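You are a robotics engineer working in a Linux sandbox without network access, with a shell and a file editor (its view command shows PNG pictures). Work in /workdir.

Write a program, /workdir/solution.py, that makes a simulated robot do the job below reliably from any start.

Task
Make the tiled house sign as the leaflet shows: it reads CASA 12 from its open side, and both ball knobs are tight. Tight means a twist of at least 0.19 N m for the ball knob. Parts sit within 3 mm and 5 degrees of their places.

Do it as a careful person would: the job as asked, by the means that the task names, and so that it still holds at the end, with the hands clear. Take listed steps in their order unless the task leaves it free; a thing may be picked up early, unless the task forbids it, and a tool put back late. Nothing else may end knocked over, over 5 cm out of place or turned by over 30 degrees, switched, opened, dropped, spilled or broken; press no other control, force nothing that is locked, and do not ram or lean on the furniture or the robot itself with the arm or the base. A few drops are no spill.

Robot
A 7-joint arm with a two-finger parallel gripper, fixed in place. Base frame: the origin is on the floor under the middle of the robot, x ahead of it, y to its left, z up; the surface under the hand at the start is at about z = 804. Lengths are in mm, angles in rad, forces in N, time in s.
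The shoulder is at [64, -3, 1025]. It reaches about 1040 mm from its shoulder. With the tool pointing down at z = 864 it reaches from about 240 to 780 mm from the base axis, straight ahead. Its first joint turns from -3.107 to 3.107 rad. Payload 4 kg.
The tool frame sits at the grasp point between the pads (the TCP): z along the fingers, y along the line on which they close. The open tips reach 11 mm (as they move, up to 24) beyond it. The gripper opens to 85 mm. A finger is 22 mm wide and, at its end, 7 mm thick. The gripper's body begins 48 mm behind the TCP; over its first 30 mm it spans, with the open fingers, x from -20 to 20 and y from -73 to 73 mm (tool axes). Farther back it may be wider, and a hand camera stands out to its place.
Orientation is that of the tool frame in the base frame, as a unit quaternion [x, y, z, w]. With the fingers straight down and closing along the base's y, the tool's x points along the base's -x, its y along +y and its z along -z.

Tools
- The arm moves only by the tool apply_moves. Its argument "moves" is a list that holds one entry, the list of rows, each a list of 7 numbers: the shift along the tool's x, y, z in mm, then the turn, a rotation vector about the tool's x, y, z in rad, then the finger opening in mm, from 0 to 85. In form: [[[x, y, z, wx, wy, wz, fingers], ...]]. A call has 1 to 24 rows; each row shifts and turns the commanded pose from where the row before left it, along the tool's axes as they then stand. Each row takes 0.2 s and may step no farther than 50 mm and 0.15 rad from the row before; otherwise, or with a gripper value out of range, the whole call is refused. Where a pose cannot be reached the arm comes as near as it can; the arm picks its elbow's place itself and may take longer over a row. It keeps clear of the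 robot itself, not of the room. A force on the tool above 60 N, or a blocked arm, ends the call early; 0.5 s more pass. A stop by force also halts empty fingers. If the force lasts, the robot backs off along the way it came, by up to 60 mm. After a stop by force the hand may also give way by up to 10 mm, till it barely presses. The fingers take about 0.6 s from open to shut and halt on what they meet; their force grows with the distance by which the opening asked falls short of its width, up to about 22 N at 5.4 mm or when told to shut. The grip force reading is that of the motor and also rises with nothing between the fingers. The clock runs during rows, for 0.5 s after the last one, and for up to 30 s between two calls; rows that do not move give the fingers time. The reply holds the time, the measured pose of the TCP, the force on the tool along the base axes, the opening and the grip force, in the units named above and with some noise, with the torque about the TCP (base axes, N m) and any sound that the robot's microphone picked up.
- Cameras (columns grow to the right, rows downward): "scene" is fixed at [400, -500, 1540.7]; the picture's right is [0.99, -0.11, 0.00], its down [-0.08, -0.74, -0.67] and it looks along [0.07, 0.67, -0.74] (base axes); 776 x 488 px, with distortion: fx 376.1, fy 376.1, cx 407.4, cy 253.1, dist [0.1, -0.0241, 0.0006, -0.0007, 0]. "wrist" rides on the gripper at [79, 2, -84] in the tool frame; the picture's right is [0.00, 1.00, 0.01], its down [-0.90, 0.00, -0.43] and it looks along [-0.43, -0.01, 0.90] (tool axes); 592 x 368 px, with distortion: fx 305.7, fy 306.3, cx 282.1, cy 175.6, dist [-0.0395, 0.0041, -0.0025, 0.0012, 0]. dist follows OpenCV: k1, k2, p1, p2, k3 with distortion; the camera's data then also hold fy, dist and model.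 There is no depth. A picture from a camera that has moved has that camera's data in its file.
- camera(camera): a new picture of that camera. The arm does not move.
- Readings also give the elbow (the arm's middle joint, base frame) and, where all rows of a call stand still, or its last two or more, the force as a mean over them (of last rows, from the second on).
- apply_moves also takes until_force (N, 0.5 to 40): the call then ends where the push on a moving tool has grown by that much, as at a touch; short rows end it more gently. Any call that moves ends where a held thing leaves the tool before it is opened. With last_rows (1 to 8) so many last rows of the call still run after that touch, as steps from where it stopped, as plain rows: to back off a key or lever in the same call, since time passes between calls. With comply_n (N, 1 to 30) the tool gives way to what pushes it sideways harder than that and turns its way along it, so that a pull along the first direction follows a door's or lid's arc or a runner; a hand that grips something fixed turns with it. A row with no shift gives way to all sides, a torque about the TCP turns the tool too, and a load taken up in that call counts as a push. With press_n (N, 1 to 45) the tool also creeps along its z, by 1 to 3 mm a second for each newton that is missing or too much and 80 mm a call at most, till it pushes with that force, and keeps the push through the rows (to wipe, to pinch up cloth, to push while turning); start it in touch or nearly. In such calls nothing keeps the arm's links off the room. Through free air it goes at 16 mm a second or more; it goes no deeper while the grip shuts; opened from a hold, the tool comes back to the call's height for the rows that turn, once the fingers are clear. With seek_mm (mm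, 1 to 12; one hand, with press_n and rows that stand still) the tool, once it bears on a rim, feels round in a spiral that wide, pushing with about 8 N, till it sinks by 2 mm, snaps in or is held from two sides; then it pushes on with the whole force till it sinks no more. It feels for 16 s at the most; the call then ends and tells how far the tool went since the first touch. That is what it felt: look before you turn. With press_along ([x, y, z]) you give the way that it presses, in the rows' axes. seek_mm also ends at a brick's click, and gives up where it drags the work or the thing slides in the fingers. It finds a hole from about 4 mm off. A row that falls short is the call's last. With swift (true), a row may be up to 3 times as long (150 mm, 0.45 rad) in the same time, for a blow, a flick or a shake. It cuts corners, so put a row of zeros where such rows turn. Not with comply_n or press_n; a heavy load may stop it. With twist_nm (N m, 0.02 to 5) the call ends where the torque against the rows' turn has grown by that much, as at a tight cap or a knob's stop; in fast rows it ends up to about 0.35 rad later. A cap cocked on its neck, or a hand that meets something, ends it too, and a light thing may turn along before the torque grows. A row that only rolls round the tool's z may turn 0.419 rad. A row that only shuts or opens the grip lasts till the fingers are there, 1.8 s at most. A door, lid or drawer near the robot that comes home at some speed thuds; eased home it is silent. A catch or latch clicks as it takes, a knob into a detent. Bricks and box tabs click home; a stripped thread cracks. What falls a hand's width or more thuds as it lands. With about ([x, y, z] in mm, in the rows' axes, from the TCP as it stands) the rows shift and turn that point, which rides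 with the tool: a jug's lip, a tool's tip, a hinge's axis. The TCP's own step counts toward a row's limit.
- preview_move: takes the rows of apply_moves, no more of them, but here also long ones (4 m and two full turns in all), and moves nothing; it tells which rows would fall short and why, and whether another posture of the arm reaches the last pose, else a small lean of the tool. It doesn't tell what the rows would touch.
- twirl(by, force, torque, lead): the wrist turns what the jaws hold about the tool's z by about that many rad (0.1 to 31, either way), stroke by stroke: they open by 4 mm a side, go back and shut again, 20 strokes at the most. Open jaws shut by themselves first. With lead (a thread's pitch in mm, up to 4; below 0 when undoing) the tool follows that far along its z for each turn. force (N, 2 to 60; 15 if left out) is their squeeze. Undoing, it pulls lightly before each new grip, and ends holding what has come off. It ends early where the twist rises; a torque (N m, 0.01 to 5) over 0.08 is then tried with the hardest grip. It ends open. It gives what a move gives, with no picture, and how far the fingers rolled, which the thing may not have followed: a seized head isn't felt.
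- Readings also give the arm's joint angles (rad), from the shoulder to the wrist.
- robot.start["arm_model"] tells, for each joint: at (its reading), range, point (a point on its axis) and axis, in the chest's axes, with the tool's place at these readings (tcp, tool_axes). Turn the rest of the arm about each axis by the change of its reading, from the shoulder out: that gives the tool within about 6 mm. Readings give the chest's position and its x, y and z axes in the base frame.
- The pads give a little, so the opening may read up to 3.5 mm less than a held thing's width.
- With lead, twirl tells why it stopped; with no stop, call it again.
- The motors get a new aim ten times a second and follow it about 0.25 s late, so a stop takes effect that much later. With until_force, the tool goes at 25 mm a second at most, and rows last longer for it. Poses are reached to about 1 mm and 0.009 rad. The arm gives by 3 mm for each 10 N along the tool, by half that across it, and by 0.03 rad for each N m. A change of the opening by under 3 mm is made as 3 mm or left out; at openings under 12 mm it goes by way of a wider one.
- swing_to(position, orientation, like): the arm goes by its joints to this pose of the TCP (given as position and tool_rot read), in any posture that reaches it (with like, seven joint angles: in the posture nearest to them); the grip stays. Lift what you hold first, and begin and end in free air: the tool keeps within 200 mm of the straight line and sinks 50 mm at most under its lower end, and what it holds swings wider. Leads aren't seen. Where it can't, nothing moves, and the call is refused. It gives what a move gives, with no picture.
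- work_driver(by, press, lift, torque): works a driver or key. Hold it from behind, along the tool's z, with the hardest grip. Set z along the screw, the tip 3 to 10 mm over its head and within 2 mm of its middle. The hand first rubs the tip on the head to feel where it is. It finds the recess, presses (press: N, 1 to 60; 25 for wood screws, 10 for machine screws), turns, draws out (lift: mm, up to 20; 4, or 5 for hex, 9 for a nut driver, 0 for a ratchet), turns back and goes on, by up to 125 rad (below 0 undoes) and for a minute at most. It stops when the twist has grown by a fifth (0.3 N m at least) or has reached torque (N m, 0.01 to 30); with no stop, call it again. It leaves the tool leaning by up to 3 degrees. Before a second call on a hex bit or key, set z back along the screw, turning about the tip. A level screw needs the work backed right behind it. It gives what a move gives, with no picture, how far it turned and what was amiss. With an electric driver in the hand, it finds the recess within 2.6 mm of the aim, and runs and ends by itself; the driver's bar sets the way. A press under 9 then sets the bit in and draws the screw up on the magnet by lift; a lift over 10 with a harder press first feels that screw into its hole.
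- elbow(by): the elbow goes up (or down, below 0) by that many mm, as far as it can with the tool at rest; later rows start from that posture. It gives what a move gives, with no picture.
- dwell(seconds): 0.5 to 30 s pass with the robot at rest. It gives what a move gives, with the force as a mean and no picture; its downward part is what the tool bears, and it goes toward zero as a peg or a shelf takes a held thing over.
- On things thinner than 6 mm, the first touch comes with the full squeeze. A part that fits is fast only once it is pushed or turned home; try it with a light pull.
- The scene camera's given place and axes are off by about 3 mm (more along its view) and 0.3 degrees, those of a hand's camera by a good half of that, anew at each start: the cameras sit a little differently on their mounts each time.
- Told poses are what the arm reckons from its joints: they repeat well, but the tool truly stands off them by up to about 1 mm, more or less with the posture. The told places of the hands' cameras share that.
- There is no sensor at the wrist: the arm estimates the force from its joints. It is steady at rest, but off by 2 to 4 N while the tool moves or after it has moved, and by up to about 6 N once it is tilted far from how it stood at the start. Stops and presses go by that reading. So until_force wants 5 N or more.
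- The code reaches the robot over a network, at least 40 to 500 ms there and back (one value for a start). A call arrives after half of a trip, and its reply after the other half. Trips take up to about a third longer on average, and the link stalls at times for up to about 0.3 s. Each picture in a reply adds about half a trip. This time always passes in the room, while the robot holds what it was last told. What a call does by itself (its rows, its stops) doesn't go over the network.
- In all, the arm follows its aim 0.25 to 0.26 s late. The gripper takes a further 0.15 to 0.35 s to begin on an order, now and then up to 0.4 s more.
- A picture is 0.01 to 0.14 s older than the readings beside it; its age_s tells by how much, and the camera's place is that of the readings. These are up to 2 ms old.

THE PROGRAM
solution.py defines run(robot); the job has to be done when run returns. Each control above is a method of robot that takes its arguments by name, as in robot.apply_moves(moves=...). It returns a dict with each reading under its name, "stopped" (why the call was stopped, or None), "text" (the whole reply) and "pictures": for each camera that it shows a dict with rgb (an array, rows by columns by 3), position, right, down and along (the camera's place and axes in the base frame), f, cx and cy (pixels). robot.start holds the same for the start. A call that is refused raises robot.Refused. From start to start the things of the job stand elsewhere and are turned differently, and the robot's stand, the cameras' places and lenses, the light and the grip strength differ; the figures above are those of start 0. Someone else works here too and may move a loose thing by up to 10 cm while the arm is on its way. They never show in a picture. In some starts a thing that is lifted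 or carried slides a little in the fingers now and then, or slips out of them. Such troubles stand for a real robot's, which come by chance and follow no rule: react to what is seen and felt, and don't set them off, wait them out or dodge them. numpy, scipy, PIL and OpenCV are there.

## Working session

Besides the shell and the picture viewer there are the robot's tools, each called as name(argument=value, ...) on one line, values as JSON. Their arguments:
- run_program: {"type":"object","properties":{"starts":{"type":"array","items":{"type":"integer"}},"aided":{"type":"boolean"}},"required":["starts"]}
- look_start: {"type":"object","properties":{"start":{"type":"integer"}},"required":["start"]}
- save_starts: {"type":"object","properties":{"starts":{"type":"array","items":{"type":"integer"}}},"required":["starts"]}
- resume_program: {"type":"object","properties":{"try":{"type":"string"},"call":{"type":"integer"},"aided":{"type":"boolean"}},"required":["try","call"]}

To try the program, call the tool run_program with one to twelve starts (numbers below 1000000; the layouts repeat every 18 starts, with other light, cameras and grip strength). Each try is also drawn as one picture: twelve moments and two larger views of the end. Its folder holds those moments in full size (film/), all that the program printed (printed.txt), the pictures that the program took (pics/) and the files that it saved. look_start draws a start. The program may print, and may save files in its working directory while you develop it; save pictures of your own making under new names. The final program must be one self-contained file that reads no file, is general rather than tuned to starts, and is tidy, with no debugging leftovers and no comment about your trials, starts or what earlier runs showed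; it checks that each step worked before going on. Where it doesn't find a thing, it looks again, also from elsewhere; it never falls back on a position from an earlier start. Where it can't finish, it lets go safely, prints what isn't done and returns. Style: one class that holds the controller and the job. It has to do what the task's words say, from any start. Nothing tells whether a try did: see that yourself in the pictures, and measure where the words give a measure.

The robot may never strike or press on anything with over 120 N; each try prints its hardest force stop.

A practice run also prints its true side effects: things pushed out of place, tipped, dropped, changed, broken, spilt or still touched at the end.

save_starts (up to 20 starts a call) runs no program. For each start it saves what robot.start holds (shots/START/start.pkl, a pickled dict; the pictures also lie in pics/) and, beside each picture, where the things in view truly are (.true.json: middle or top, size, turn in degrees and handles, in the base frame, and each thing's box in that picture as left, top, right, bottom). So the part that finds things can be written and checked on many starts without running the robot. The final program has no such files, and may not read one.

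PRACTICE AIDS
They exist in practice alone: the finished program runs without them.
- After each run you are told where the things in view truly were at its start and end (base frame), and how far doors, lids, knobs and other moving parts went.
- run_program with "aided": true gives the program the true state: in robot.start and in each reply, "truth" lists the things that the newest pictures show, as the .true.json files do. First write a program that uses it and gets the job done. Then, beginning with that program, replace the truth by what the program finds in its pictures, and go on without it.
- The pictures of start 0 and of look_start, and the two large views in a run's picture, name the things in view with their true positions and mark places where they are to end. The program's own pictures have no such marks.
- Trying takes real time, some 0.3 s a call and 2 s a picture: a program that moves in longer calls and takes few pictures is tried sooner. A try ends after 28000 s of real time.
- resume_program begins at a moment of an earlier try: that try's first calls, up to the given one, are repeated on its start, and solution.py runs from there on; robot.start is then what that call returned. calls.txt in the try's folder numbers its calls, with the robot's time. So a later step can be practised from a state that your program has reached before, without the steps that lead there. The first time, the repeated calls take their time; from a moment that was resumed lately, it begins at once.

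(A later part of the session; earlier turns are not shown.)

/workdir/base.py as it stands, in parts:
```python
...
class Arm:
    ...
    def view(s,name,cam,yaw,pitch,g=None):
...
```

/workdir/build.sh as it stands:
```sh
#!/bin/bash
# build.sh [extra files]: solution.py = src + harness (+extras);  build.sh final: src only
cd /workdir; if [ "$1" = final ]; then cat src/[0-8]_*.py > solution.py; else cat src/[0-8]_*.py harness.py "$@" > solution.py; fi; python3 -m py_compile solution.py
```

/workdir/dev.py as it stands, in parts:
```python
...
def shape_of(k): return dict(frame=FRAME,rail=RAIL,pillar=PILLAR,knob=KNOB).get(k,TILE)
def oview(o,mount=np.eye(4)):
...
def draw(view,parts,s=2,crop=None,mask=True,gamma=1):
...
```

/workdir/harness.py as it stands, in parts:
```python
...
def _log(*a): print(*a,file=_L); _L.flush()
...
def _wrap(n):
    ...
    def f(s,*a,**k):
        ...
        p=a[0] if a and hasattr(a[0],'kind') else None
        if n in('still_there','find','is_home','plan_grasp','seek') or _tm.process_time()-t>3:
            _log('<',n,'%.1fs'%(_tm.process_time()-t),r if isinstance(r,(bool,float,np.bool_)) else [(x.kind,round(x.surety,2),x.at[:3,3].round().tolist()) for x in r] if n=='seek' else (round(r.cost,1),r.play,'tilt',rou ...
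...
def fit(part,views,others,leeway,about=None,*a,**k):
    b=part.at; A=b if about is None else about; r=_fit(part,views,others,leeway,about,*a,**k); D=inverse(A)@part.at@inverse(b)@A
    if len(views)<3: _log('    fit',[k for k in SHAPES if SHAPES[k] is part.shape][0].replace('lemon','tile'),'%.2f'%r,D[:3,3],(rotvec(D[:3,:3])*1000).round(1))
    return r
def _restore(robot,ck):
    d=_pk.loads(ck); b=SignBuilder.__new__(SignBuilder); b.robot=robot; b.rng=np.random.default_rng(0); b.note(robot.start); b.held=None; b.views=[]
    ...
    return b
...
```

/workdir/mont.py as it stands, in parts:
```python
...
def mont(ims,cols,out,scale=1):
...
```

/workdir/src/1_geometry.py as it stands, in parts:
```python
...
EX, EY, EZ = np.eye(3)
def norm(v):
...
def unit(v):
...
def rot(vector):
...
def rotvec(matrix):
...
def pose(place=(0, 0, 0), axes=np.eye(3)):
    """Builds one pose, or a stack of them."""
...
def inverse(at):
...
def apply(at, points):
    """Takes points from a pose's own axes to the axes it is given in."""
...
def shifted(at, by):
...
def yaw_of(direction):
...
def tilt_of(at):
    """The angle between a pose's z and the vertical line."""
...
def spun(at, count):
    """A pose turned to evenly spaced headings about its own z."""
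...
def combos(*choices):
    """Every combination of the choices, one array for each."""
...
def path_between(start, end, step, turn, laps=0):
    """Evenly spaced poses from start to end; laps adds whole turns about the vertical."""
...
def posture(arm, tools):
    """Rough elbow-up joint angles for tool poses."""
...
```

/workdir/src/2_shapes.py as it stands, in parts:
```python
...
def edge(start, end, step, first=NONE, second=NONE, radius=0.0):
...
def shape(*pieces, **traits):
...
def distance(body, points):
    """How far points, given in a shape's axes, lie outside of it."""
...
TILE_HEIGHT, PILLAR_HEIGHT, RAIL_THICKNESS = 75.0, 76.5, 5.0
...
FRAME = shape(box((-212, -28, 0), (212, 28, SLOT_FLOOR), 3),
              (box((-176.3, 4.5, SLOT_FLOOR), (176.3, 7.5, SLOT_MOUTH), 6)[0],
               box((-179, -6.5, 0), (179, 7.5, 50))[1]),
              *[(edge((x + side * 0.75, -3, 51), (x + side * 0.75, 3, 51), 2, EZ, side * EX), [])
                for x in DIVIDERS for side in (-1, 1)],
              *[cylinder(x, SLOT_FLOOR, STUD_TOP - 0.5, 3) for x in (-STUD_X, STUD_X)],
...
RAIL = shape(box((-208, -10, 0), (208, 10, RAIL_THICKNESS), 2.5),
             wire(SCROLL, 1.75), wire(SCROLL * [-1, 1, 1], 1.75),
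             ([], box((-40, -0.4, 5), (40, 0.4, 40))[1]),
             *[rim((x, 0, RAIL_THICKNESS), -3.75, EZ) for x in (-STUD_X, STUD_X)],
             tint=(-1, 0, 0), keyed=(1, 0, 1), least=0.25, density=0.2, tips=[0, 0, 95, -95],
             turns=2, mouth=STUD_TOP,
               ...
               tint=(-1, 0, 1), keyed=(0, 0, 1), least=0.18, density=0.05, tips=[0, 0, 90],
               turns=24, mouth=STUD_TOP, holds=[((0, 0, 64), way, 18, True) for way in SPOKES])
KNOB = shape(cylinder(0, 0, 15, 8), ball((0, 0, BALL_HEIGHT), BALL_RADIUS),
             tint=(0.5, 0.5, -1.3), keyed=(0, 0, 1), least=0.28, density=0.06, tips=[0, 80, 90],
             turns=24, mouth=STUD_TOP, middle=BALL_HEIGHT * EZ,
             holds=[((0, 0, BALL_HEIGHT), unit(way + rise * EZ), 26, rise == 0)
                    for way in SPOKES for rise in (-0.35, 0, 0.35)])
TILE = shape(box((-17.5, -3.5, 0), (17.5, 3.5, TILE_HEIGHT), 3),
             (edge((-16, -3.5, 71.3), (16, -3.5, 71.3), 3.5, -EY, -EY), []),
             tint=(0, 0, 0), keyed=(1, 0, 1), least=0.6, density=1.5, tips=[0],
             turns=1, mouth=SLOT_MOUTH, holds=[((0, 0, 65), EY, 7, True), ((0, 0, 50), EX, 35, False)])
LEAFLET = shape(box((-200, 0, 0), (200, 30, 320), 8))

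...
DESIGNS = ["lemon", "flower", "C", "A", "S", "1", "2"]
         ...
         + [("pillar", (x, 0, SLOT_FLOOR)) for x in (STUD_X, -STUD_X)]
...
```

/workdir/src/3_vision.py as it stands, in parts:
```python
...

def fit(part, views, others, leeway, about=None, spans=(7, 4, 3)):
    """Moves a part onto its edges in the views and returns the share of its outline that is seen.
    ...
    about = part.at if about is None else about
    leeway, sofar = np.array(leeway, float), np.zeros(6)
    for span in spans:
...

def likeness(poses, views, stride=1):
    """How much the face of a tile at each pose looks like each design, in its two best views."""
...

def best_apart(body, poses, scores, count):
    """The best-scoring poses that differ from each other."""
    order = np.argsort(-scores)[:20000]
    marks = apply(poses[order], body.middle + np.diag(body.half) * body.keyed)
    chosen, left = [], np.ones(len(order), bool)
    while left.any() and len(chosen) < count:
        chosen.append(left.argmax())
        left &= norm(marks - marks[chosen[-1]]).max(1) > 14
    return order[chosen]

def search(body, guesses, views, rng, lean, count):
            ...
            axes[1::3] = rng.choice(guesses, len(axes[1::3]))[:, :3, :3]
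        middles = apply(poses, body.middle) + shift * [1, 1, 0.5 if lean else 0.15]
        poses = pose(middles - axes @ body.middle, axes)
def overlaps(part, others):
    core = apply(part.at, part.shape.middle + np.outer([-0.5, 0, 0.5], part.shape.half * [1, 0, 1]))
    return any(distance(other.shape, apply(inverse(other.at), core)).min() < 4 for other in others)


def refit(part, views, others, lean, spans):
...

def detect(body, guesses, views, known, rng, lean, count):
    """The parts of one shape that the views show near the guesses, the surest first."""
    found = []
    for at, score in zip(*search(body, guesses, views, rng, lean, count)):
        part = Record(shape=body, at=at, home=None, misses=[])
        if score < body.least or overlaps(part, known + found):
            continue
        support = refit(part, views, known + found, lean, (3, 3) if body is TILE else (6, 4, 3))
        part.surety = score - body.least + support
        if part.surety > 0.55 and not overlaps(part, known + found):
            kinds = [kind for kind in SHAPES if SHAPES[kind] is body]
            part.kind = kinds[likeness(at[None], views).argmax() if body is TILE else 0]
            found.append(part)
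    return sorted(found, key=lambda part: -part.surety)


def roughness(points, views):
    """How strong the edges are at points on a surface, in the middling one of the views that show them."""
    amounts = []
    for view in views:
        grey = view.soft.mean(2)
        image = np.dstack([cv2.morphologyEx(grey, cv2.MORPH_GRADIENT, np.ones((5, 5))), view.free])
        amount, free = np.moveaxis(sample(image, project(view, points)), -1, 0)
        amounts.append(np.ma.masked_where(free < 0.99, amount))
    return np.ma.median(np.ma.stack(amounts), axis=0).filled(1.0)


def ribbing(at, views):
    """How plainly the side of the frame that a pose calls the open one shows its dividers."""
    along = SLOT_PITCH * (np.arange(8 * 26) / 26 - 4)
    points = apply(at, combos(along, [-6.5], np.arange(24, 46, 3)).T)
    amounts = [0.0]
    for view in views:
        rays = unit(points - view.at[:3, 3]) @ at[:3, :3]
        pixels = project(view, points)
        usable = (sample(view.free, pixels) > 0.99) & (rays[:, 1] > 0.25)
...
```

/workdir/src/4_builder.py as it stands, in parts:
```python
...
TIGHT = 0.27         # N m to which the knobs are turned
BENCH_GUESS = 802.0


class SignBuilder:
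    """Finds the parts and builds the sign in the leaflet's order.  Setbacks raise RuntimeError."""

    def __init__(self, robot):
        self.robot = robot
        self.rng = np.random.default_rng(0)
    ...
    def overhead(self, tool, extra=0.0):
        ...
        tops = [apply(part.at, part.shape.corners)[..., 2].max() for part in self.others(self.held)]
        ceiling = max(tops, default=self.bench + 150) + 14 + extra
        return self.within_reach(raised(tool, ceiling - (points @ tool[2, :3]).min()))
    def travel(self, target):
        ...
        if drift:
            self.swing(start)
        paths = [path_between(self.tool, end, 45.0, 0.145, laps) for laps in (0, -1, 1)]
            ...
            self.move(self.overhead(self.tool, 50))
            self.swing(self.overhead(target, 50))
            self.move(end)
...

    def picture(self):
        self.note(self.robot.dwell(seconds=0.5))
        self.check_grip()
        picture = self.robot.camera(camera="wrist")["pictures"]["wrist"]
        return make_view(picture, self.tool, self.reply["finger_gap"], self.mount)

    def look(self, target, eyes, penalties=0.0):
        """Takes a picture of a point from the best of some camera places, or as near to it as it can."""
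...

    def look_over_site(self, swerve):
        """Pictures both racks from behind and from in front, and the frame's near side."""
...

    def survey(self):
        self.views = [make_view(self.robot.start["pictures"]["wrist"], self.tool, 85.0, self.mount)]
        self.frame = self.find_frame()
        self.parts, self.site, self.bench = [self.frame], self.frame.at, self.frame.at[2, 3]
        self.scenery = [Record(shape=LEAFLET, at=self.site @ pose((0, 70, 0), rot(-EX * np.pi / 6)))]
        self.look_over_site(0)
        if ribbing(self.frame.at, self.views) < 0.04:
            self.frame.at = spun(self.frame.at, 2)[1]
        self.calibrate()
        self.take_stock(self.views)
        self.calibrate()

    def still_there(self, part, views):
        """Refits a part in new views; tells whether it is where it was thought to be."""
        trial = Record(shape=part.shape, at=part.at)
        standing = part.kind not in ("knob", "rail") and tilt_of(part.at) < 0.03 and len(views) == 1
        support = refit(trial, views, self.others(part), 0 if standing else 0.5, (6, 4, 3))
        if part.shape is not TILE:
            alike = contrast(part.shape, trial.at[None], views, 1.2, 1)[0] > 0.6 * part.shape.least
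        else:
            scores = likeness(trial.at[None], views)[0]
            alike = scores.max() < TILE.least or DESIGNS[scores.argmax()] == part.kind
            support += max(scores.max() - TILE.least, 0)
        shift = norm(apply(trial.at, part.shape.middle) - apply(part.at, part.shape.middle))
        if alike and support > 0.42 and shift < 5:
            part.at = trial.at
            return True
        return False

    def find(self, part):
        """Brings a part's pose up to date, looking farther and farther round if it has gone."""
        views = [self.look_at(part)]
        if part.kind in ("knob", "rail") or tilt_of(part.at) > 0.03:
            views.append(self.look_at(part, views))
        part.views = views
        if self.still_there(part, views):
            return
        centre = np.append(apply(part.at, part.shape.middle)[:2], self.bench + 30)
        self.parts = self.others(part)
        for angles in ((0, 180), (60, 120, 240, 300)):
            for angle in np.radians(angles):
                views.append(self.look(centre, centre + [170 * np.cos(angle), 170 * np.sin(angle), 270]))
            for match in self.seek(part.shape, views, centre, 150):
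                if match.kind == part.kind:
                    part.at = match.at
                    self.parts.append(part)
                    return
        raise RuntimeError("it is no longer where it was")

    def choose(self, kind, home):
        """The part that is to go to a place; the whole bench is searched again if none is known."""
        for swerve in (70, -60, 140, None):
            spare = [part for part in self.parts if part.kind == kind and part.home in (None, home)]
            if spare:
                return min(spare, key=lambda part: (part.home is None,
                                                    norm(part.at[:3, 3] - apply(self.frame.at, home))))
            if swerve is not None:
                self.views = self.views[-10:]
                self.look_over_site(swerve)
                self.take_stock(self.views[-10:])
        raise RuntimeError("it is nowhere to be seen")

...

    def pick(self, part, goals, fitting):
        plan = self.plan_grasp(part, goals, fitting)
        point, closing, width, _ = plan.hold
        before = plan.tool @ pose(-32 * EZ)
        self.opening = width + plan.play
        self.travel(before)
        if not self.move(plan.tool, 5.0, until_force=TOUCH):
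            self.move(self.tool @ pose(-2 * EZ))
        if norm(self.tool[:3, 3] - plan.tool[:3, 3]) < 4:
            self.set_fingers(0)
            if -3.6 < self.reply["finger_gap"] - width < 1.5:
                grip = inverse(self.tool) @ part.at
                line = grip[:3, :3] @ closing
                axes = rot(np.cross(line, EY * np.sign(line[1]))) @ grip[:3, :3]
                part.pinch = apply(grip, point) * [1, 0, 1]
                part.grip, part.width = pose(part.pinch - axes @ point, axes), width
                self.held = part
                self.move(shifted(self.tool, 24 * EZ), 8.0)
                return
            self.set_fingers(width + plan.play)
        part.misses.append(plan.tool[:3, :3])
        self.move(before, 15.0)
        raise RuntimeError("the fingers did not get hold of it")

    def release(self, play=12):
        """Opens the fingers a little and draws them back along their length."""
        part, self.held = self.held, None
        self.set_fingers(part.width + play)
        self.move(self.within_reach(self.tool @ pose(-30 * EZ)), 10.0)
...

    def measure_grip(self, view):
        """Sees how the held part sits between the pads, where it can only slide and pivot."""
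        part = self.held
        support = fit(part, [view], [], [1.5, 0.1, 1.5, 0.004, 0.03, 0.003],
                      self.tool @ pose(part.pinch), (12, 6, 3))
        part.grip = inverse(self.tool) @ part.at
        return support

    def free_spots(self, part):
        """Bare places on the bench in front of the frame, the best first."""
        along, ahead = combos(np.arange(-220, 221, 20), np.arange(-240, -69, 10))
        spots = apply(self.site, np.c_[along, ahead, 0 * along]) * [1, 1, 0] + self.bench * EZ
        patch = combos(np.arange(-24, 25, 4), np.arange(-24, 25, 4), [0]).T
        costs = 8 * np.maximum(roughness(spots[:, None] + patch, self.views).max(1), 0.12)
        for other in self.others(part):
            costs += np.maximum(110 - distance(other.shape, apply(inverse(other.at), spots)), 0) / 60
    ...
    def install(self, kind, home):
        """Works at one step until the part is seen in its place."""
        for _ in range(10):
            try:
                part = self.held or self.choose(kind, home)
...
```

View /workdir/tmp/m.png

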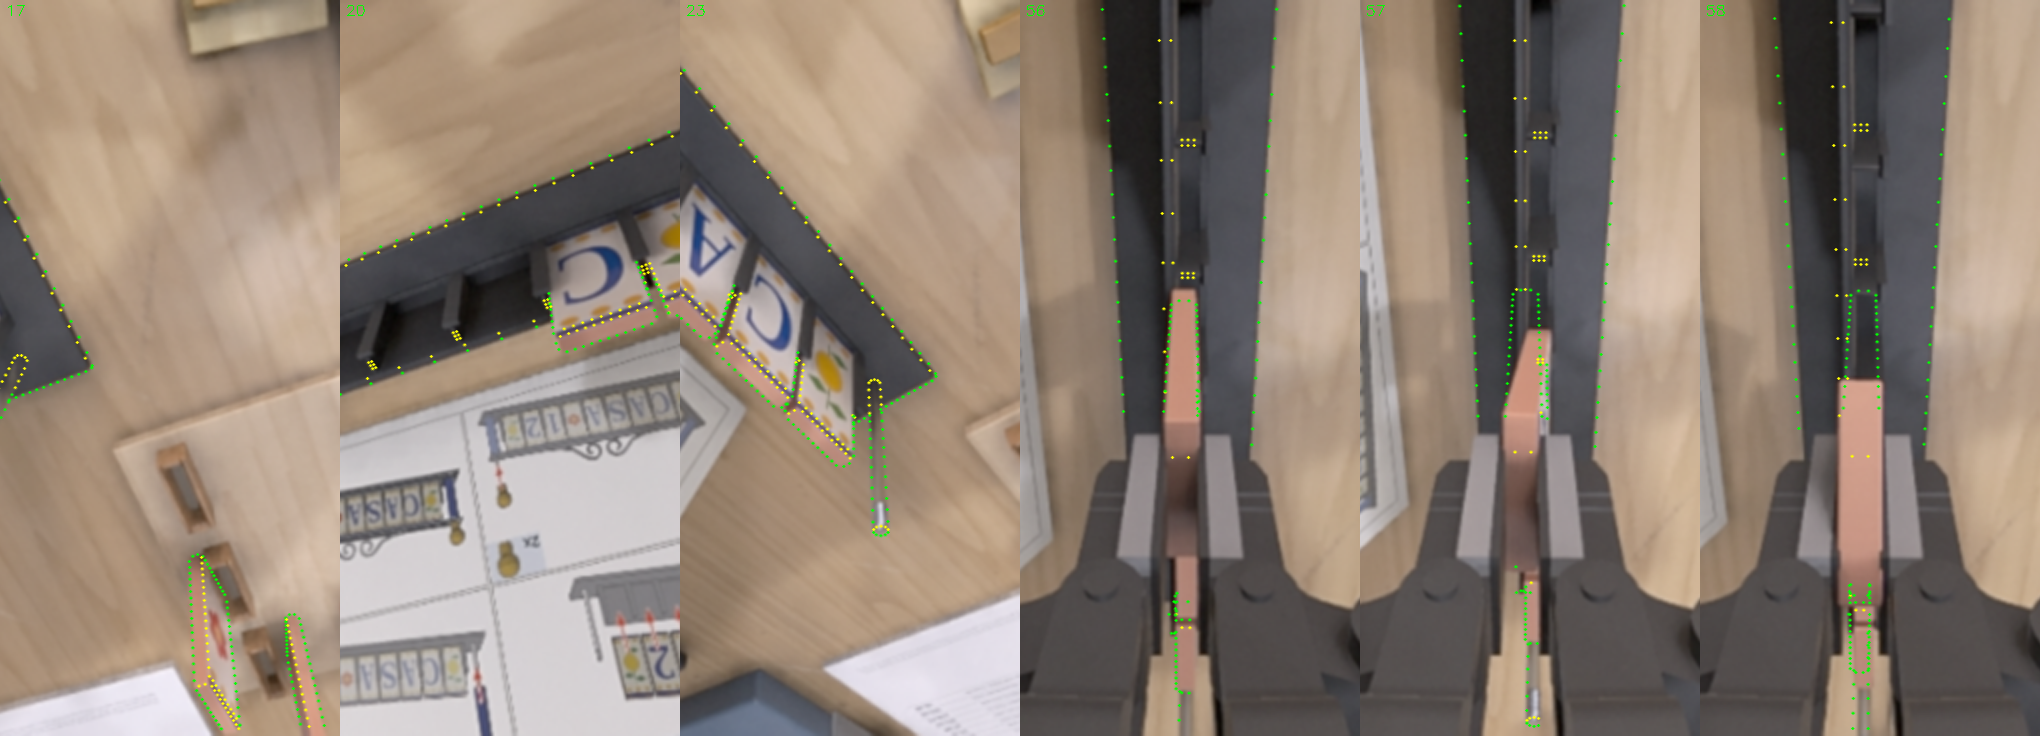

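```bash
cd /workdir && cp -r src tmp/src_v1 && python3 - <<'E'
import re
def sub(f,a,b,n=1):
    s=open(f).read(); assert s.count(a)>=1,(f,a); open(f,'w').write(s.replace(a,b,n))
V='src/3_vision.py'; S='src/2_shapes.py'
sub(S,'''             (edge((-16, -3.5, 71.3), (16, -3.5, 71.3), 3.5, -EY, -EY), []),
''','''             (edge((-16, -3.5, 71.3), (16, -3.5, 71.3), 3.5, -EY, -EY), []),
             *[(edge((17.5 * x, -1.5, z), (17.5 * x, 1.5, z), 0.75, x * EX, face), [])
               for x in (-1, 1) for z, face in ((0, -EZ), (TILE_HEIGHT, EZ))],
''')
sub(S,'holds=[((0, 0, 65), EY, 7, True)','holds=[((0, 0, 63), EY, 7, True)')
sub(S,'holds=[((0, 0, 64), way, 18, True)','holds=[((0, 0, 58), way, 18, True)')
sub(V,'''def likeness(poses''','''def sharpness(body, poses, view, width):
    """How well the edges that face the camera at each pose lie on steps in colour."""
    line = outline(body.edges, poses, view)
    image = np.dstack([view.soft, view.free])
    one, other = (sample(image, project(view, line.points + way * line.across)) for way in (-width, width))
    usable = line.facing & (one[..., 3] * other[..., 3] > 0.99)
    return (usable * np.tanh(norm(one - other) / 0.25)).sum(-1) / (usable.sum(-1) + 5)


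def likeness(poses''')
sub(V,'''    marks = apply(poses[order], body.middle + np.diag(body.half) * body.keyed)
''','''    marks = apply(poses[order], body.middle + np.diag(body.half) * body.keyed) * [1, 1, 2]
''')
sub(V,'def best_apart(body, poses, scores, count):','def best_apart(body, poses, scores, count, apart=14):')
sub(V,'.max(1) > 14\n','.max(1) > apart\n')
sub(V,'shift * [1, 1, 0.5 if lean else 0.15]','shift * [1, 1, 0.5 if lean else 0]')
s=open(V).read()
a=s.index('def detect('); b=s.index('def roughness')
s=s[:a]+'''def detect(body, guesses, views, known, rng, lean, count):
    """The parts of one shape that the views show near the guesses, the surest first."""
    candidates, found = [], []
    kinds = [kind for kind in SHAPES if SHAPES[kind] is body]
    for at, score in zip(*search(body, guesses, views, rng, lean, count)):
        part = Record(shape=body, at=at, home=None, misses=[])
        if score > body.least and not overlaps(part, known):
            support = refit(part, views, known, lean, (3, 3) if body is TILE else (6, 4, 3))
            part.surety = score - body.least + support
            part.kind = kinds[likeness(at[None], views).argmax() if body is TILE else 0]
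            candidates.append(part)
    for part in sorted(candidates, key=lambda part: -part.surety):
        if part.surety > 0.55 and not overlaps(part, known + found):
            found.append(part)
    return found


def fit_in_hand(part, view, pinch, rng):
    """Finds a held part, which can slide and pivot between the pads, about the pose of the pinch."""
    slides = rng.normal(size=(8000, 3)) * np.linspace(0, 1, 8000)[:, None] ** 2 * [7, 7, 0.2]
    sag = np.outer(rng.uniform(-8, 25, 8000), -pinch[2, :3] * [1, 0, 1])
    poses = pinch @ pose(sag + slides[:, :2] @ [EX, EZ], rot(np.outer(slides[:, 2], EY)))
    poses = poses @ inverse(pinch) @ part.at
    trials = []
    for at in [part.at, *poses[best_apart(part.shape, poses, sharpness(part.shape, poses, view, 0.9), 6, 3)]]:
        trial = Record(shape=part.shape, at=at)
        trial.support = fit(trial, [view], [], [1, 0.3, 1.5, 0.01, 0.02, 0.004], pinch, (4, 3))
        change = inverse(pinch) @ trial.at @ inverse(part.at) @ pinch
        trial.sharp = sharpness(part.shape, trial.at, view, 0.5)
        trial.change = change
        trials.append(trial)
    return trials


'''+s[b:]
s=s.replace('''    return any(distance(other.shape, apply(inverse(other.at), core)).min() < 4 for other in others)''','''    return any(distance(other.shape, apply(inverse(other.at), core)).min() < 4
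               or other.shape is part.shape and norm(apply(other.at, other.shape.middle) - core[1]) < 22
               for other in others)''')
open(V,'w').write(s)
E
cat > tmp/h1.py <<'E'
exec(open('/workdir/dev.py').read())
S=pickle.load(open('runs/012_start0/shots.pkl','rb')); ims=[]; rng=np.random.default_rng(0)
g0=None
for k in (16,19,22,55,56,58,59):
    o=S[k]; r=o['pose']; r['finger_gap']=7; v=oview(o,o['mount']); T=pose(r['position'],Rotation.from_quat(r['tool_rot']).as_matrix())
    p=[Record(kind=a,at=b,shape=shape_of(a)) for a,b,h in o['parts'] if h][0]
    if k==55: g0=inverse(T)@p.at
    if k>55: p.at=T@g0
    t=time.time(); tr=fit_in_hand(p,v,T@pose(o['pinch']),rng); print(k,time.time()-t)
    for q in tr: print('   %.2f %.3f'%(q.support,q.sharp),q.change[:3,3],rotvec(q.change[:3,:3])*1000)
    b=max(tr,key=lambda q:q.sharp)
    ims.append(draw(v,[b],3,gamma=.7)[330:1000,720:1000].copy())
mont(ims,7,'tmp/m.png')
E
python3 tmp/h1.py
```

```text
16 0.47777891159057617
   0.86 0.845 [-0.38  0.19  0.44] [0.82 7.31 0.59]
   0.86 0.848 [-0.6   0.19  0.69] [0.82 9.91 0.57]
   0.86 0.847 [-0.97  0.19  1.18] [ 0.83 11.31  0.52]
   0.69 0.816 [-8.94  0.05 14.41] [ 0.66 78.7   0.11]
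   0.85 0.844 [-0.11  0.2   0.13] [0.96 6.51 0.64]
   0.84 0.846 [-1.28  0.19  1.56] [ 0.82 11.57  0.48]
   0.81 0.814 [-7.44  0.13  5.31] [  0.35 114.4    0.3 ]
19 0.4779844284057617
   0.78 0.683 [-0.03  0.2  -0.39] [-5.27 -8.03  0.6 ]
   0.86 0.791 [ 1.53  0.23 -8.65] [ -3.72 -13.96   0.9 ]
   0.87 0.850 [-0.17  0.2  -5.96] [-4.   -2.88  0.74]
   0.86 0.854 [-0.59  0.19 -5.48] [-4.19 -0.28  0.64]
   0.85 0.855 [ 0.12  0.17 -8.65] [-4.72  9.15  0.61]
   0.84 0.843 [-3.47  0.12 -3.3 ] [-6.11 34.41  0.26]
   0.85 0.844 [-3.09  0.11 -3.7 ] [-6.14 31.62  0.33]
22 0.3555641174316406
   0.88 0.873 [-0.09  0.22 -0.1 ] [-1.96  8.12  0.71]
   0.88 0.873 [-0.07  0.22 -0.12] [-1.92  8.7   0.71]
   0.87 0.872 [-0.33  0.22  0.22] [-1.97  9.2   0.68]
   0.86 0.871 [ 0.39  0.23 -0.7 ] [-1.87  6.27  0.81]
   0.85 0.869 [-0.84  0.22  0.87] [-2.02 13.89  0.58]
   0.80 0.836 [-7.55  0.11  4.98] [ -3.42 120.63   0.14]
   0.61 0.772 [-10.3    0.12  22.09] [ -3.99 255.89  -0.26]
55 0.3510301113128662
   0.63 0.670 [-0.17  0.08 -0.82] [2.83 9.55 0.24]
   0.89 0.883 [-0.44  0.05 10.27] [ 3.2  26.66  0.31]
   0.88 0.885 [-1.25  0.04 11.4 ] [ 3.09 29.89  0.26]
   0.89 0.885 [-0.83  0.04 10.84] [ 3.11 26.79  0.26]
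   0.75 0.869 [-11.09  -0.1   19.67] [  2.42 162.75   0.13]
   0.88 0.845 [1.43 0.09 8.22] [ 2.72 52.88  0.39]
   0.83 0.831 [-5.69  0.05 -4.85] [ -1.13 274.58   0.02]
56 0.3269379138946533
   0.64 0.677 [ 0.04  0.13 -0.07] [2.6  3.33 0.35]
   0.87 0.885 [-1.41  0.09 13.43] [ 3.1  11.54  0.36]
   0.88 0.883 [-0.97  0.09 12.77] [ 3.15 10.11  0.39]
   0.86 0.883 [-1.93  0.08 14.2 ] [ 3.02 14.56  0.33]
   0.87 0.881 [-0.6   0.1  12.26] [3.2  8.44 0.41]
   0.86 0.880 [-4.17  0.11 -4.5 ] [  0.49 182.02   0.33]
   0.88 0.875 [-4.76  0.1  -3.91] [  0.42 185.26   0.25]
58 0.3178236484527588
   0.57 0.640 [ 0.77 -0.33 -2.55] [ 1.68 41.98 -1.02]
   0.77 0.869 [2.13 0.19 9.15] [  -1.45 -485.69    0.9 ]
   0.67 0.662 [ 2.21 -0.3  -9.  ] [ 5.71 63.22 -1.09]
   0.65 0.666 [ 1.61 -0.31 -8.45] [ 4.91 68.07 -1.08]
   0.71 0.708 [  7.11  -0.01 -12.61] [11.16  0.88 -0.62]
   0.65 0.669 [ 4.5  -0.24 -9.12] [ 5.72 22.52 -1.03]
   0.41 0.673 [13.87  0.09 -5.69] [   9.59 -209.36   -0.53]
59 0.3872706890106201
   0.58 0.605 [0.49 0.18 0.2 ] [-1.89 10.74  0.59]
   0.48 0.669 [12.09 -0.01 -0.64] [  -5.56 -282.53    0.43]
   0.60 0.691 [ 2.19  0.13 -9.43] [ 4.01 45.85  0.39]
   0.60 0.696 [  4.65   0.09 -11.15] [ 4.3 14.   0.2]
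   0.54 0.648 [ 6.6   0.12 13.59] [  -4.31 -168.2     0.26]
   0.65 0.696 [  7.25  -0.04 -13.33] [ 1.18 10.72 -0.17]
   0.62 0.677 [ 4.73  0.03 -3.35] [ -2.14 -37.73   0.2 ]
```

View /workdir/tmp/m.png

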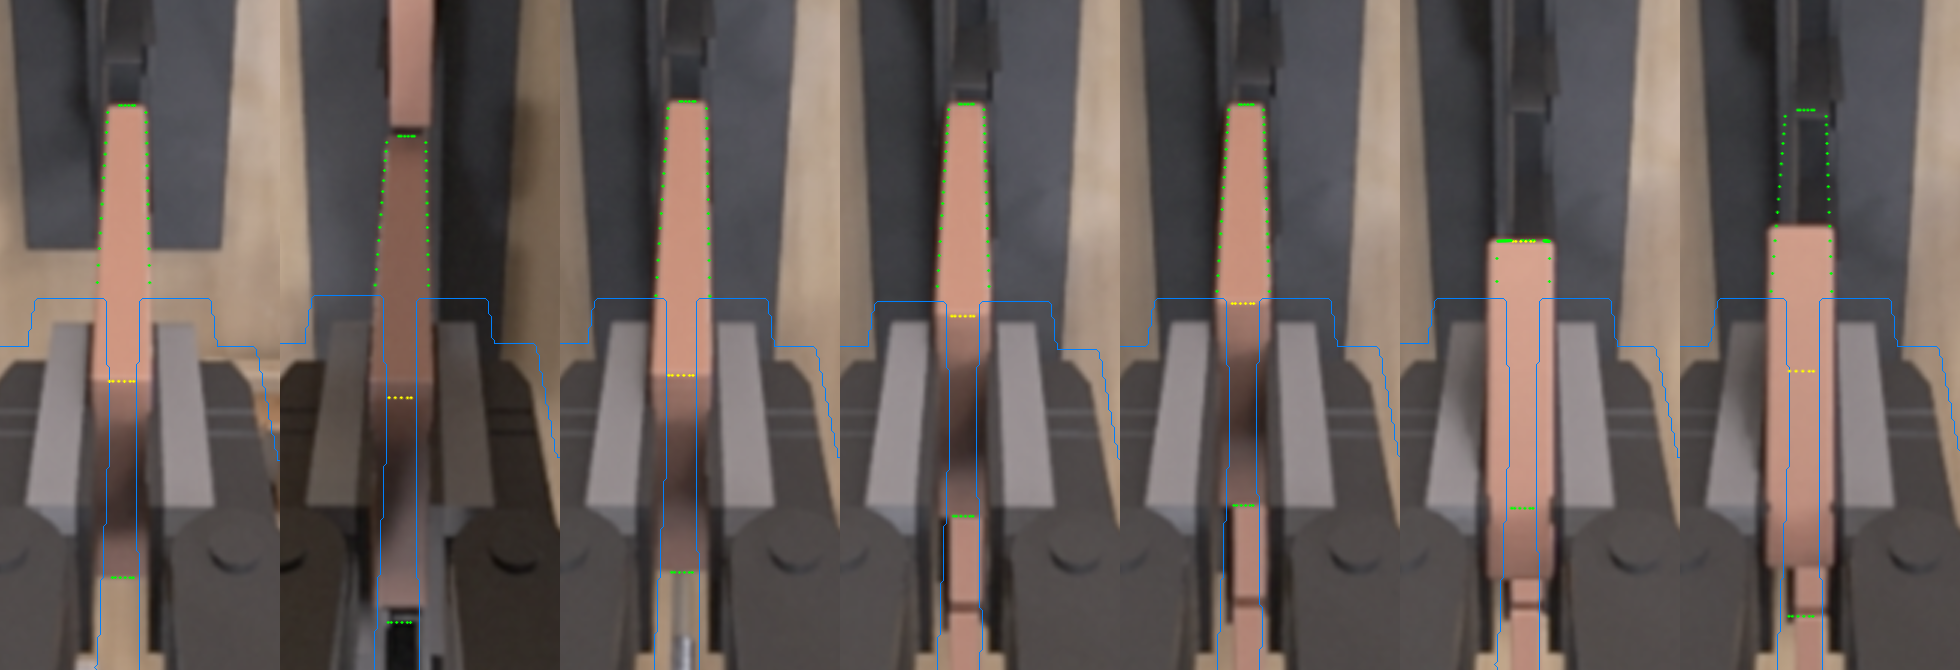

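```bash
cd /workdir && cat > tmp/ed.py <<'E'
V='src/3_vision.py'; S='src/2_shapes.py'; B='src/4_builder.py'; G='src/1_geometry.py'
def sub(f,a,b,n=1):
    s=open(f).read(); assert s.count(a)>=1,(f,a); open(f,'w').write(s.replace(a,b,n))
def redef(f,name,text):
    """replace def name (top level or method) by text"""
    import re
    L=open(f).read().split('\n'); i=[k for k,l in enumerate(L) if re.match(r'\s*def %s\('%name,l)]; assert len(i)==1,(name,i); i=i[0]
    ind=len(L[i])-len(L[i].lstrip()); j=i+1
    while j<len(L) and (not L[j].strip() or len(L[j])-len(L[j].lstrip())>ind): j+=1
    e=j
    while not L[j-1].strip(): j-=1
    L[i:(j if text.strip() else e)]=text.strip('\n').split('\n') if text.strip() else []; open(f,'w').write('\n'.join(L))
E
python3 - <<'E'
exec(open('tmp/ed.py').read())
redef(V,'fit_in_hand','''
def fit_in_hand(part, view, pinch, rng):
    """Moves a held part onto its picture and tells how well it lies there.

    It can only slide and pivot between the pads, and most likely sinks.  The pose of the pinch
    has its y along the closing line and its z upward.
    """
    slips = rng.normal(size=(10000, 6)) * np.linspace(0, 1, 10000)[:, None] ** 2 * [6, 0, 0, 0, 0.3, 0]
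    slips[1:, 2] = rng.uniform(-25, 9, len(slips) - 1)
    poses = pinch @ pose(slips[:, :3], rot(slips[:, 3:])) @ inverse(pinch) @ part.at

    def doubt(slip):
        return 0.012 * np.log1p((slip[..., ::2] / [1, 2, 0.04]) ** 2) @ [1, 0.4, 1]

    trials = []
    for k in (0, *best_apart(part.shape, poses, sharpness(part.shape, poses, view, 0.9) - doubt(slips), 6, 4)):
        trial = Record(shape=part.shape, at=poses[k])
        fit(trial, [view], [], [0.6, 0.3, 8, 0.01, 0.03, 0.004] + np.abs(slips[k]), pinch, (4, 3), slips[k])
        change = inverse(pinch) @ trial.at @ inverse(part.at) @ pinch
        slip = np.r_[change[:3, 3], rotvec(change[:3, :3])]
        trial.score = sharpness(part.shape, trial.at, view, 0.5) - doubt(slip)
        trials.append(trial)
    best = max(trials, key=lambda trial: trial.score)
    part.at = best.at
    return best.score
''')
sub(V,'spans=(7, 4, 3)):','spans=(7, 4, 3), sofar=(0,) * 6):')
sub(V,'leeway, sofar = np.array(leeway, float), np.zeros(6)','leeway, sofar = np.array(leeway, float), np.array(sofar, float)')
s=open('tmp/h1.py').read()
a=s.index('    t=time'); b=s.index('    ims.app')
s=s[:a]+'''    y=T[:3,1]; x=unit(np.cross(y,EZ)); A=pose(apply(T,o['pinch']),np.column_stack([x,y,np.cross(x,y)])); a0=p.at; sc=fit_in_hand(p,v,A,rng); D=inverse(A)@p.at@inverse(a0)@A; print(k,'%.2f'%sc,D[:3,3],rotvec(D[:3,:3])*1000,'bottom',(p.at-a0)[:3,3]@A[:3,:3]); b=p
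'''+s[b:]
open('tmp/h1.py','w').write(s)
E
python3 tmp/h1.py
```

```text
16 0.84 [ 0.6   0.19 -0.58] [-0.77  8.74 -0.6 ] bottom [ 0.03  0.14 -0.58]
19 0.84 [-0.24  0.17  8.8 ] [ 4.89  8.15 -0.53] bottom [-0.76  0.49  8.81]
22 0.87 [0.06 0.22 0.13] [ 2.05  8.31 -0.67] bottom [-0.48  0.35  0.13]
55 0.86 [  0.32   0.07 -10.13] [-3.54 25.16 -0.25] bottom [ -1.32  -0.16 -10.11]
56 0.86 [  0.7    0.11 -12.13] [-3.64  7.57 -0.33] bottom [  0.21  -0.12 -12.13]
58 0.78 [-1.66  0.06 -9.33] [   0.51 -485.9    -0.38] bottom [28.27  0.08 -0.26]
59 0.62 [-0.13  0.06  7.65] [-1.75 79.28 -0.23] bottom [-5.28 -0.05  7.56]
```

```bash
cd /workdir && python3 - <<'E'
exec(open('tmp/ed.py').read())
redef(B,'swing','''
    def swing(self, target, like):
        self.note(self.robot.swing_to(
            position=target[:3, 3].tolist(), like=like.tolist(),
            orientation=Rotation.from_matrix(target[:3, :3]).as_quat().tolist()))
        self.check_grip()
''')
sub(B,'self.swing(start)','self.swing(start, posture(self.arm, start))')
sub(B,'self.swing(self.overhead(target, 50))','self.swing(self.overhead(target, 50), posture(self.arm, end))')
sub(B,'+ 14 + extra','+ (28 if self.held else 14) + extra')
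redef(B,'settle','''
    def settle(self, target, allowed=0.004):
        """Closes in on a near pose by the joints, since rows leave very small steps out."""
        for _ in range(5):
            self.swing(target, self.joints)
            self.pause()
            error = self.tool @ inverse(target)
            if norm((self.tool - target)[:2, 3]) < 0.4 and abs(rotvec(error[:3, :3])[2]) < allowed:
                return

    def pause(self):
        self.note(self.robot.dwell(seconds=0.5))
        self.check_grip()
''')
redef(B,'picture','''
    def picture(self):
        self.pause()
        picture = self.robot.camera(camera="wrist")["pictures"]["wrist"]
        gap = self.held.width if self.held else self.reply["finger_gap"]
        return make_view(picture, self.tool, gap, self.mount)
''')
redef(B,'look_at','''
    def look_at(self, part):
        """Takes close pictures of a part, from places that differ and where little hides it."""
        if part.shape.half[0] > 100:
            targets = apply(part.at, np.outer([-150, 0, 150], EX))
            targets = targets[::int(np.sign(np.diff(norm(targets[::2] - self.tool[:3, 3]))[0]))]
        else:
            targets = [apply(part.at, part.shape.middle)] * (1 if stands(part) else 2)
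        angle, away = combos(np.radians(np.arange(0, 360, 30)), (60, 120))
        points, views = apply(part.at, part.shape.edges[::5, :3]), []
        for target in targets:
            eyes = np.c_[target[:2] + away[:, None] * np.c_[np.cos(angle), np.sin(angle)],
                         0 * away + self.bench + 260]
            penalties = np.array([4 * hidden(Record(at=pose(eye)), points, self.others(part)).mean()
                                  for eye in eyes])
            if part.shape is TILE:
                penalties += 6 * unit(eyes - target) @ part.at[:3, 1]
            for view in views:
                penalties += np.maximum(150 - norm(eyes - view.at[:3, 3]), 0) / 40
            views.append(self.look(target, eyes, penalties))
        return views
''')
redef(B,'look_over_site','''
    def look_over_site(self, swerve, closer):
        """Pictures both racks from behind and from in front, and the frame's near side."""
        first = 1 if apply(inverse(self.site), self.tool[:3, 3])[0] > 0 else -1
        behind, before = 130 - closer, closer - 300
        stops = [((440, behind, 270), (380, -80, 45)), ((290, behind, 270), (330, -80, 45)),
                 ((440, before, 270), (380, -90, 45)), ((290, before, 270), (330, -90, 45)),
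                 ((130, -130, 260), (130, 0, 20))]
        views = []
        for side, way in ((first, stops), (-first, stops[::-1])):
            for eye, target in way:
                places = np.multiply([target, eye + swerve * EX], [side, 1, 1])
                views.append(self.look(*apply(self.site, places)))
        return views
''')
redef(B,'survey','''
    def survey(self):
        """Finds the frame, its open side and the parts."""
        self.views = [make_view(self.robot.start["pictures"]["wrist"], self.tool, 85.0, self.mount)]
        self.frame = self.find_frame()
        self.parts, self.site, self.bench = [self.frame], self.frame.at, self.frame.at[2, 3]
        self.scenery = [Record(shape=LEAFLET, at=self.site @ pose((0, 70, 0), rot(-EX * np.pi / 6)))]
        for tour in TOURS:
            self.views += self.look_over_site(*tour)
            if tour == TOURS[0] and ribbing(self.frame.at, self.views) < 0.04:
                self.frame.at = spun(self.frame.at, 2)[1]
            self.calibrate()
            self.take_stock(self.views[-20:])
            if not any(map(self.wanted, dict(STEPS))):
                break
        self.calibrate()
''')
sub(B,'BENCH_GUESS = 802.0\n','''BENCH_GUESS = 802.0
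TOURS = [(0, 0), (60, 100), (-50, 50)]     # how far outward and how much closer each look round goes


def stands(part):
    """Whether a part stands upright on a flat foot, so that one view fixes its pose."""
    return part.kind not in ("knob", "rail") and tilt_of(part.at) < 0.05
''')
redef(B,'still_there','''
    def still_there(self, part, views):
        """Refits a part in new views; tells whether it is where it was thought to be."""
        trial = Record(shape=part.shape, at=part.at)
        lean = 0 if stands(part) or len(views) == 1 else 0.5
        support = refit(trial, views, self.others(part), lean, (6, 4, 3))
        if part.shape is not TILE:
            alike = contrast(part.shape, trial.at[None], views, 1.2, 1)[0] > 0.6 * part.shape.least
        else:
            scores = likeness(trial.at[None], views)[0]
            alike = scores.max() < TILE.least or DESIGNS[scores.argmax()] == part.kind
            support += max(scores.max() - TILE.least, 0)
        shift = norm(apply(trial.at, part.shape.middle) - apply(part.at, part.shape.middle))
        if alike and support > 0.42 and shift < 5:
            part.at = trial.at
            return True
        return False
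''')
redef(B,'find','''
    def find(self, part):
        """Brings a part's pose up to date, looking farther and farther round if it has gone."""
        views = self.look_at(part)
        if self.still_there(part, views):
            return
        centre = np.append(apply(part.at, part.shape.middle)[:2], self.bench + 30)
        self.parts = self.others(part)
        for angles in ((0, 180), (60, 120, 240, 300)):
            for angle in np.radians(angles):
                views.append(self.look(centre, centre + [170 * np.cos(angle), 170 * np.sin(angle), 270]))
            for match in self.seek(part.shape, views, centre, 150):
                if match.kind == part.kind:
                    part.at, part.misses = match.at, []
                    self.parts.append(part)
                    return
        raise RuntimeError("it is no longer where it was")

    def find_frame_again(self):
        """Brings the frame's pose up to date, and with it those of the parts that are in it."""
        before = self.frame.at
        riders = [part for part in self.others(self.held) if part.home and self.is_home(part)]
        self.parts = [part for part in self.parts if not any(part is rider for rider in riders)]
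        self.find(self.frame)
        heading = self.frame.at[:3, 0] * np.sign(self.frame.at[:3, 0] @ before[:3, 0])
        self.frame.at = pose(self.frame.at[:3, 3], rot(EZ * yaw_of(heading)))
        for rider in riders:
            rider.at = self.frame.at @ inverse(before) @ rider.at
        self.parts += riders
''')
redef(B,'choose','''
    def choose(self, kind, home):
        """The part that is to go to a place; the whole bench is searched again if none is known."""
        for tour in (*TOURS, None):
            spare = [part for part in self.parts if part.kind == kind and part.home in (None, home)]
            if spare:
                return min(spare, key=lambda part: (part.home is None,
                                                    norm(part.at[:3, 3] - apply(self.frame.at, home))))
            if tour:
                self.take_stock(self.look_over_site(*tour))
        raise RuntimeError("it is nowhere to be seen")
''')
redef(B,'pick','''
    def pick(self, part, goals, fitting):
        plan = self.plan_grasp(part, goals, fitting)
        point, closing, width, _ = plan.hold
        before = plan.tool @ pose(-32 * EZ)
        self.opening = width + plan.play
        self.travel(before)
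        self.settle(before)
        seen = Record(shape=part.shape, kind=part.kind, at=part.at)
        self.still_there(seen, [self.picture()])
        if not self.follow(path_between(before, plan.tool, 5.0, 0.1), until_force=TOUCH):
            self.move(self.tool @ pose(-2 * EZ))
        if norm(self.tool[:3, 3] - plan.tool[:3, 3]) < 4:
            self.set_fingers(0)
            if -3.6 < self.reply["finger_gap"] - width < 1.5:
                grip = inverse(self.tool) @ part.at
                line = grip[:3, :3] @ closing
                axes = rot(np.cross(line, EY * np.sign(line[1]))) @ grip[:3, :3]
                part.pinch = apply(grip, point) * [1, 0, 1]
                part.grip, part.width = pose(part.pinch - axes @ point, axes), width
                self.held = part
                self.move(shifted(self.tool, 24 * EZ), 8.0)
                return
            self.set_fingers(width + plan.play)
        part.misses.append(plan.tool[:3, :3])
        self.move(before, 15.0)
        raise RuntimeError("the fingers did not get hold of it")
''')
redef(B,'measure_grip','''
    def measure_grip(self, view):
        """Sees how the held part sits between the pads."""
        part, closing = self.held, self.tool[:3, 1]
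        level = unit(np.cross(closing, EZ))
        pinch = pose(apply(self.tool, part.pinch), np.column_stack([level, closing, np.cross(level, closing)]))
        score = fit_in_hand(part, view, pinch, self.rng)
        part.grip = inverse(self.tool) @ part.at
        return score

    def lower(self, height, step):
        """Lowers the held part until it touches or is at a height; tells whether it got there."""
        self.move(shifted(self.tool, (height - self.held.at[2, 3]) * EZ), step, until_force=TOUCH)
        return self.held.at[2, 3] < height + 2
''')
redef(B,'insert','''
    def line_up(self, part):
        """Holds a part right over its place, by one picture of both, and returns that place."""
        goal = self.homes(part)[self.best_goal(self.homes(part), True)]
        rise = (part.shape.mouth - part.home[2] + 28) * EZ
        if part.shape is RAIL:
            self.travel(shifted(goal, rise - 70 * self.site[:3, 1]) @ inverse(part.grip))
            self.measure_grip(self.picture())
        self.travel(shifted(goal, rise) @ inverse(part.grip))
        view = self.picture()
        self.measure_grip(view)
        frame = Record(shape=FRAME, at=self.frame.at)
        leeway = [0.6, 1.5, 0.1, 0.0005, 0.0005, 0.002]
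        if fit(frame, [view], self.others(self.frame), leeway, goal, (6, 3)) < 0.5:
            self.find_frame_again()
            raise RuntimeError("the frame has been moved")
        goal = frame.at @ inverse(self.frame.at) @ goal
        self.settle(shifted(goal, rise) @ inverse(part.grip), 0.0015 if part.shape is RAIL else 0.005)
        return goal

    def insert(self, part):
        goal = self.line_up(part)
        mouth = self.bench + part.shape.mouth
        if self.lower(mouth + 4, 5.0):
            if part.shape is KNOB:
                return self.screw_on(part)
            if self.lower(mouth - 6, 1.5):
                self.lower(goal[2, 3] + 0.6, 5.0)
        if part.at[2, 3] > goal[2, 3] + 0.35 * (mouth - goal[2, 3]):
            self.move(shifted(self.tool, (mouth + 28 - part.at[2, 3]) * EZ), 10.0)
            self.find_frame_again()
            raise RuntimeError("it did not go in")
        self.release()
        part.at = goal
''')
sub(B,'for _ in range(10):\n            try:','for _ in range(7):\n            try:')
H='harness.py'
sub(H,"    if len(views)<3: _log(","    if len(views)<4 and len(a)<2: _log(")
sub(H,"def _restore(","""_fih=fit_in_hand
def fit_in_hand(part,view,A,rng):
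    b=part.at; r=_fih(part,view,A,rng); D=inverse(A)@part.at@inverse(b)@A; _S[-1]['hand']=part.at
    _log('    hand',part.kind,'%.2f'%r,D[:3,3],(rotvec(D[:3,:3])*1000).round(1),'foot',(part.at-b)[:3,3]@A[:3,:3]); return r
def _restore(""")
E
./build.sh
```

```text
(no output)
```

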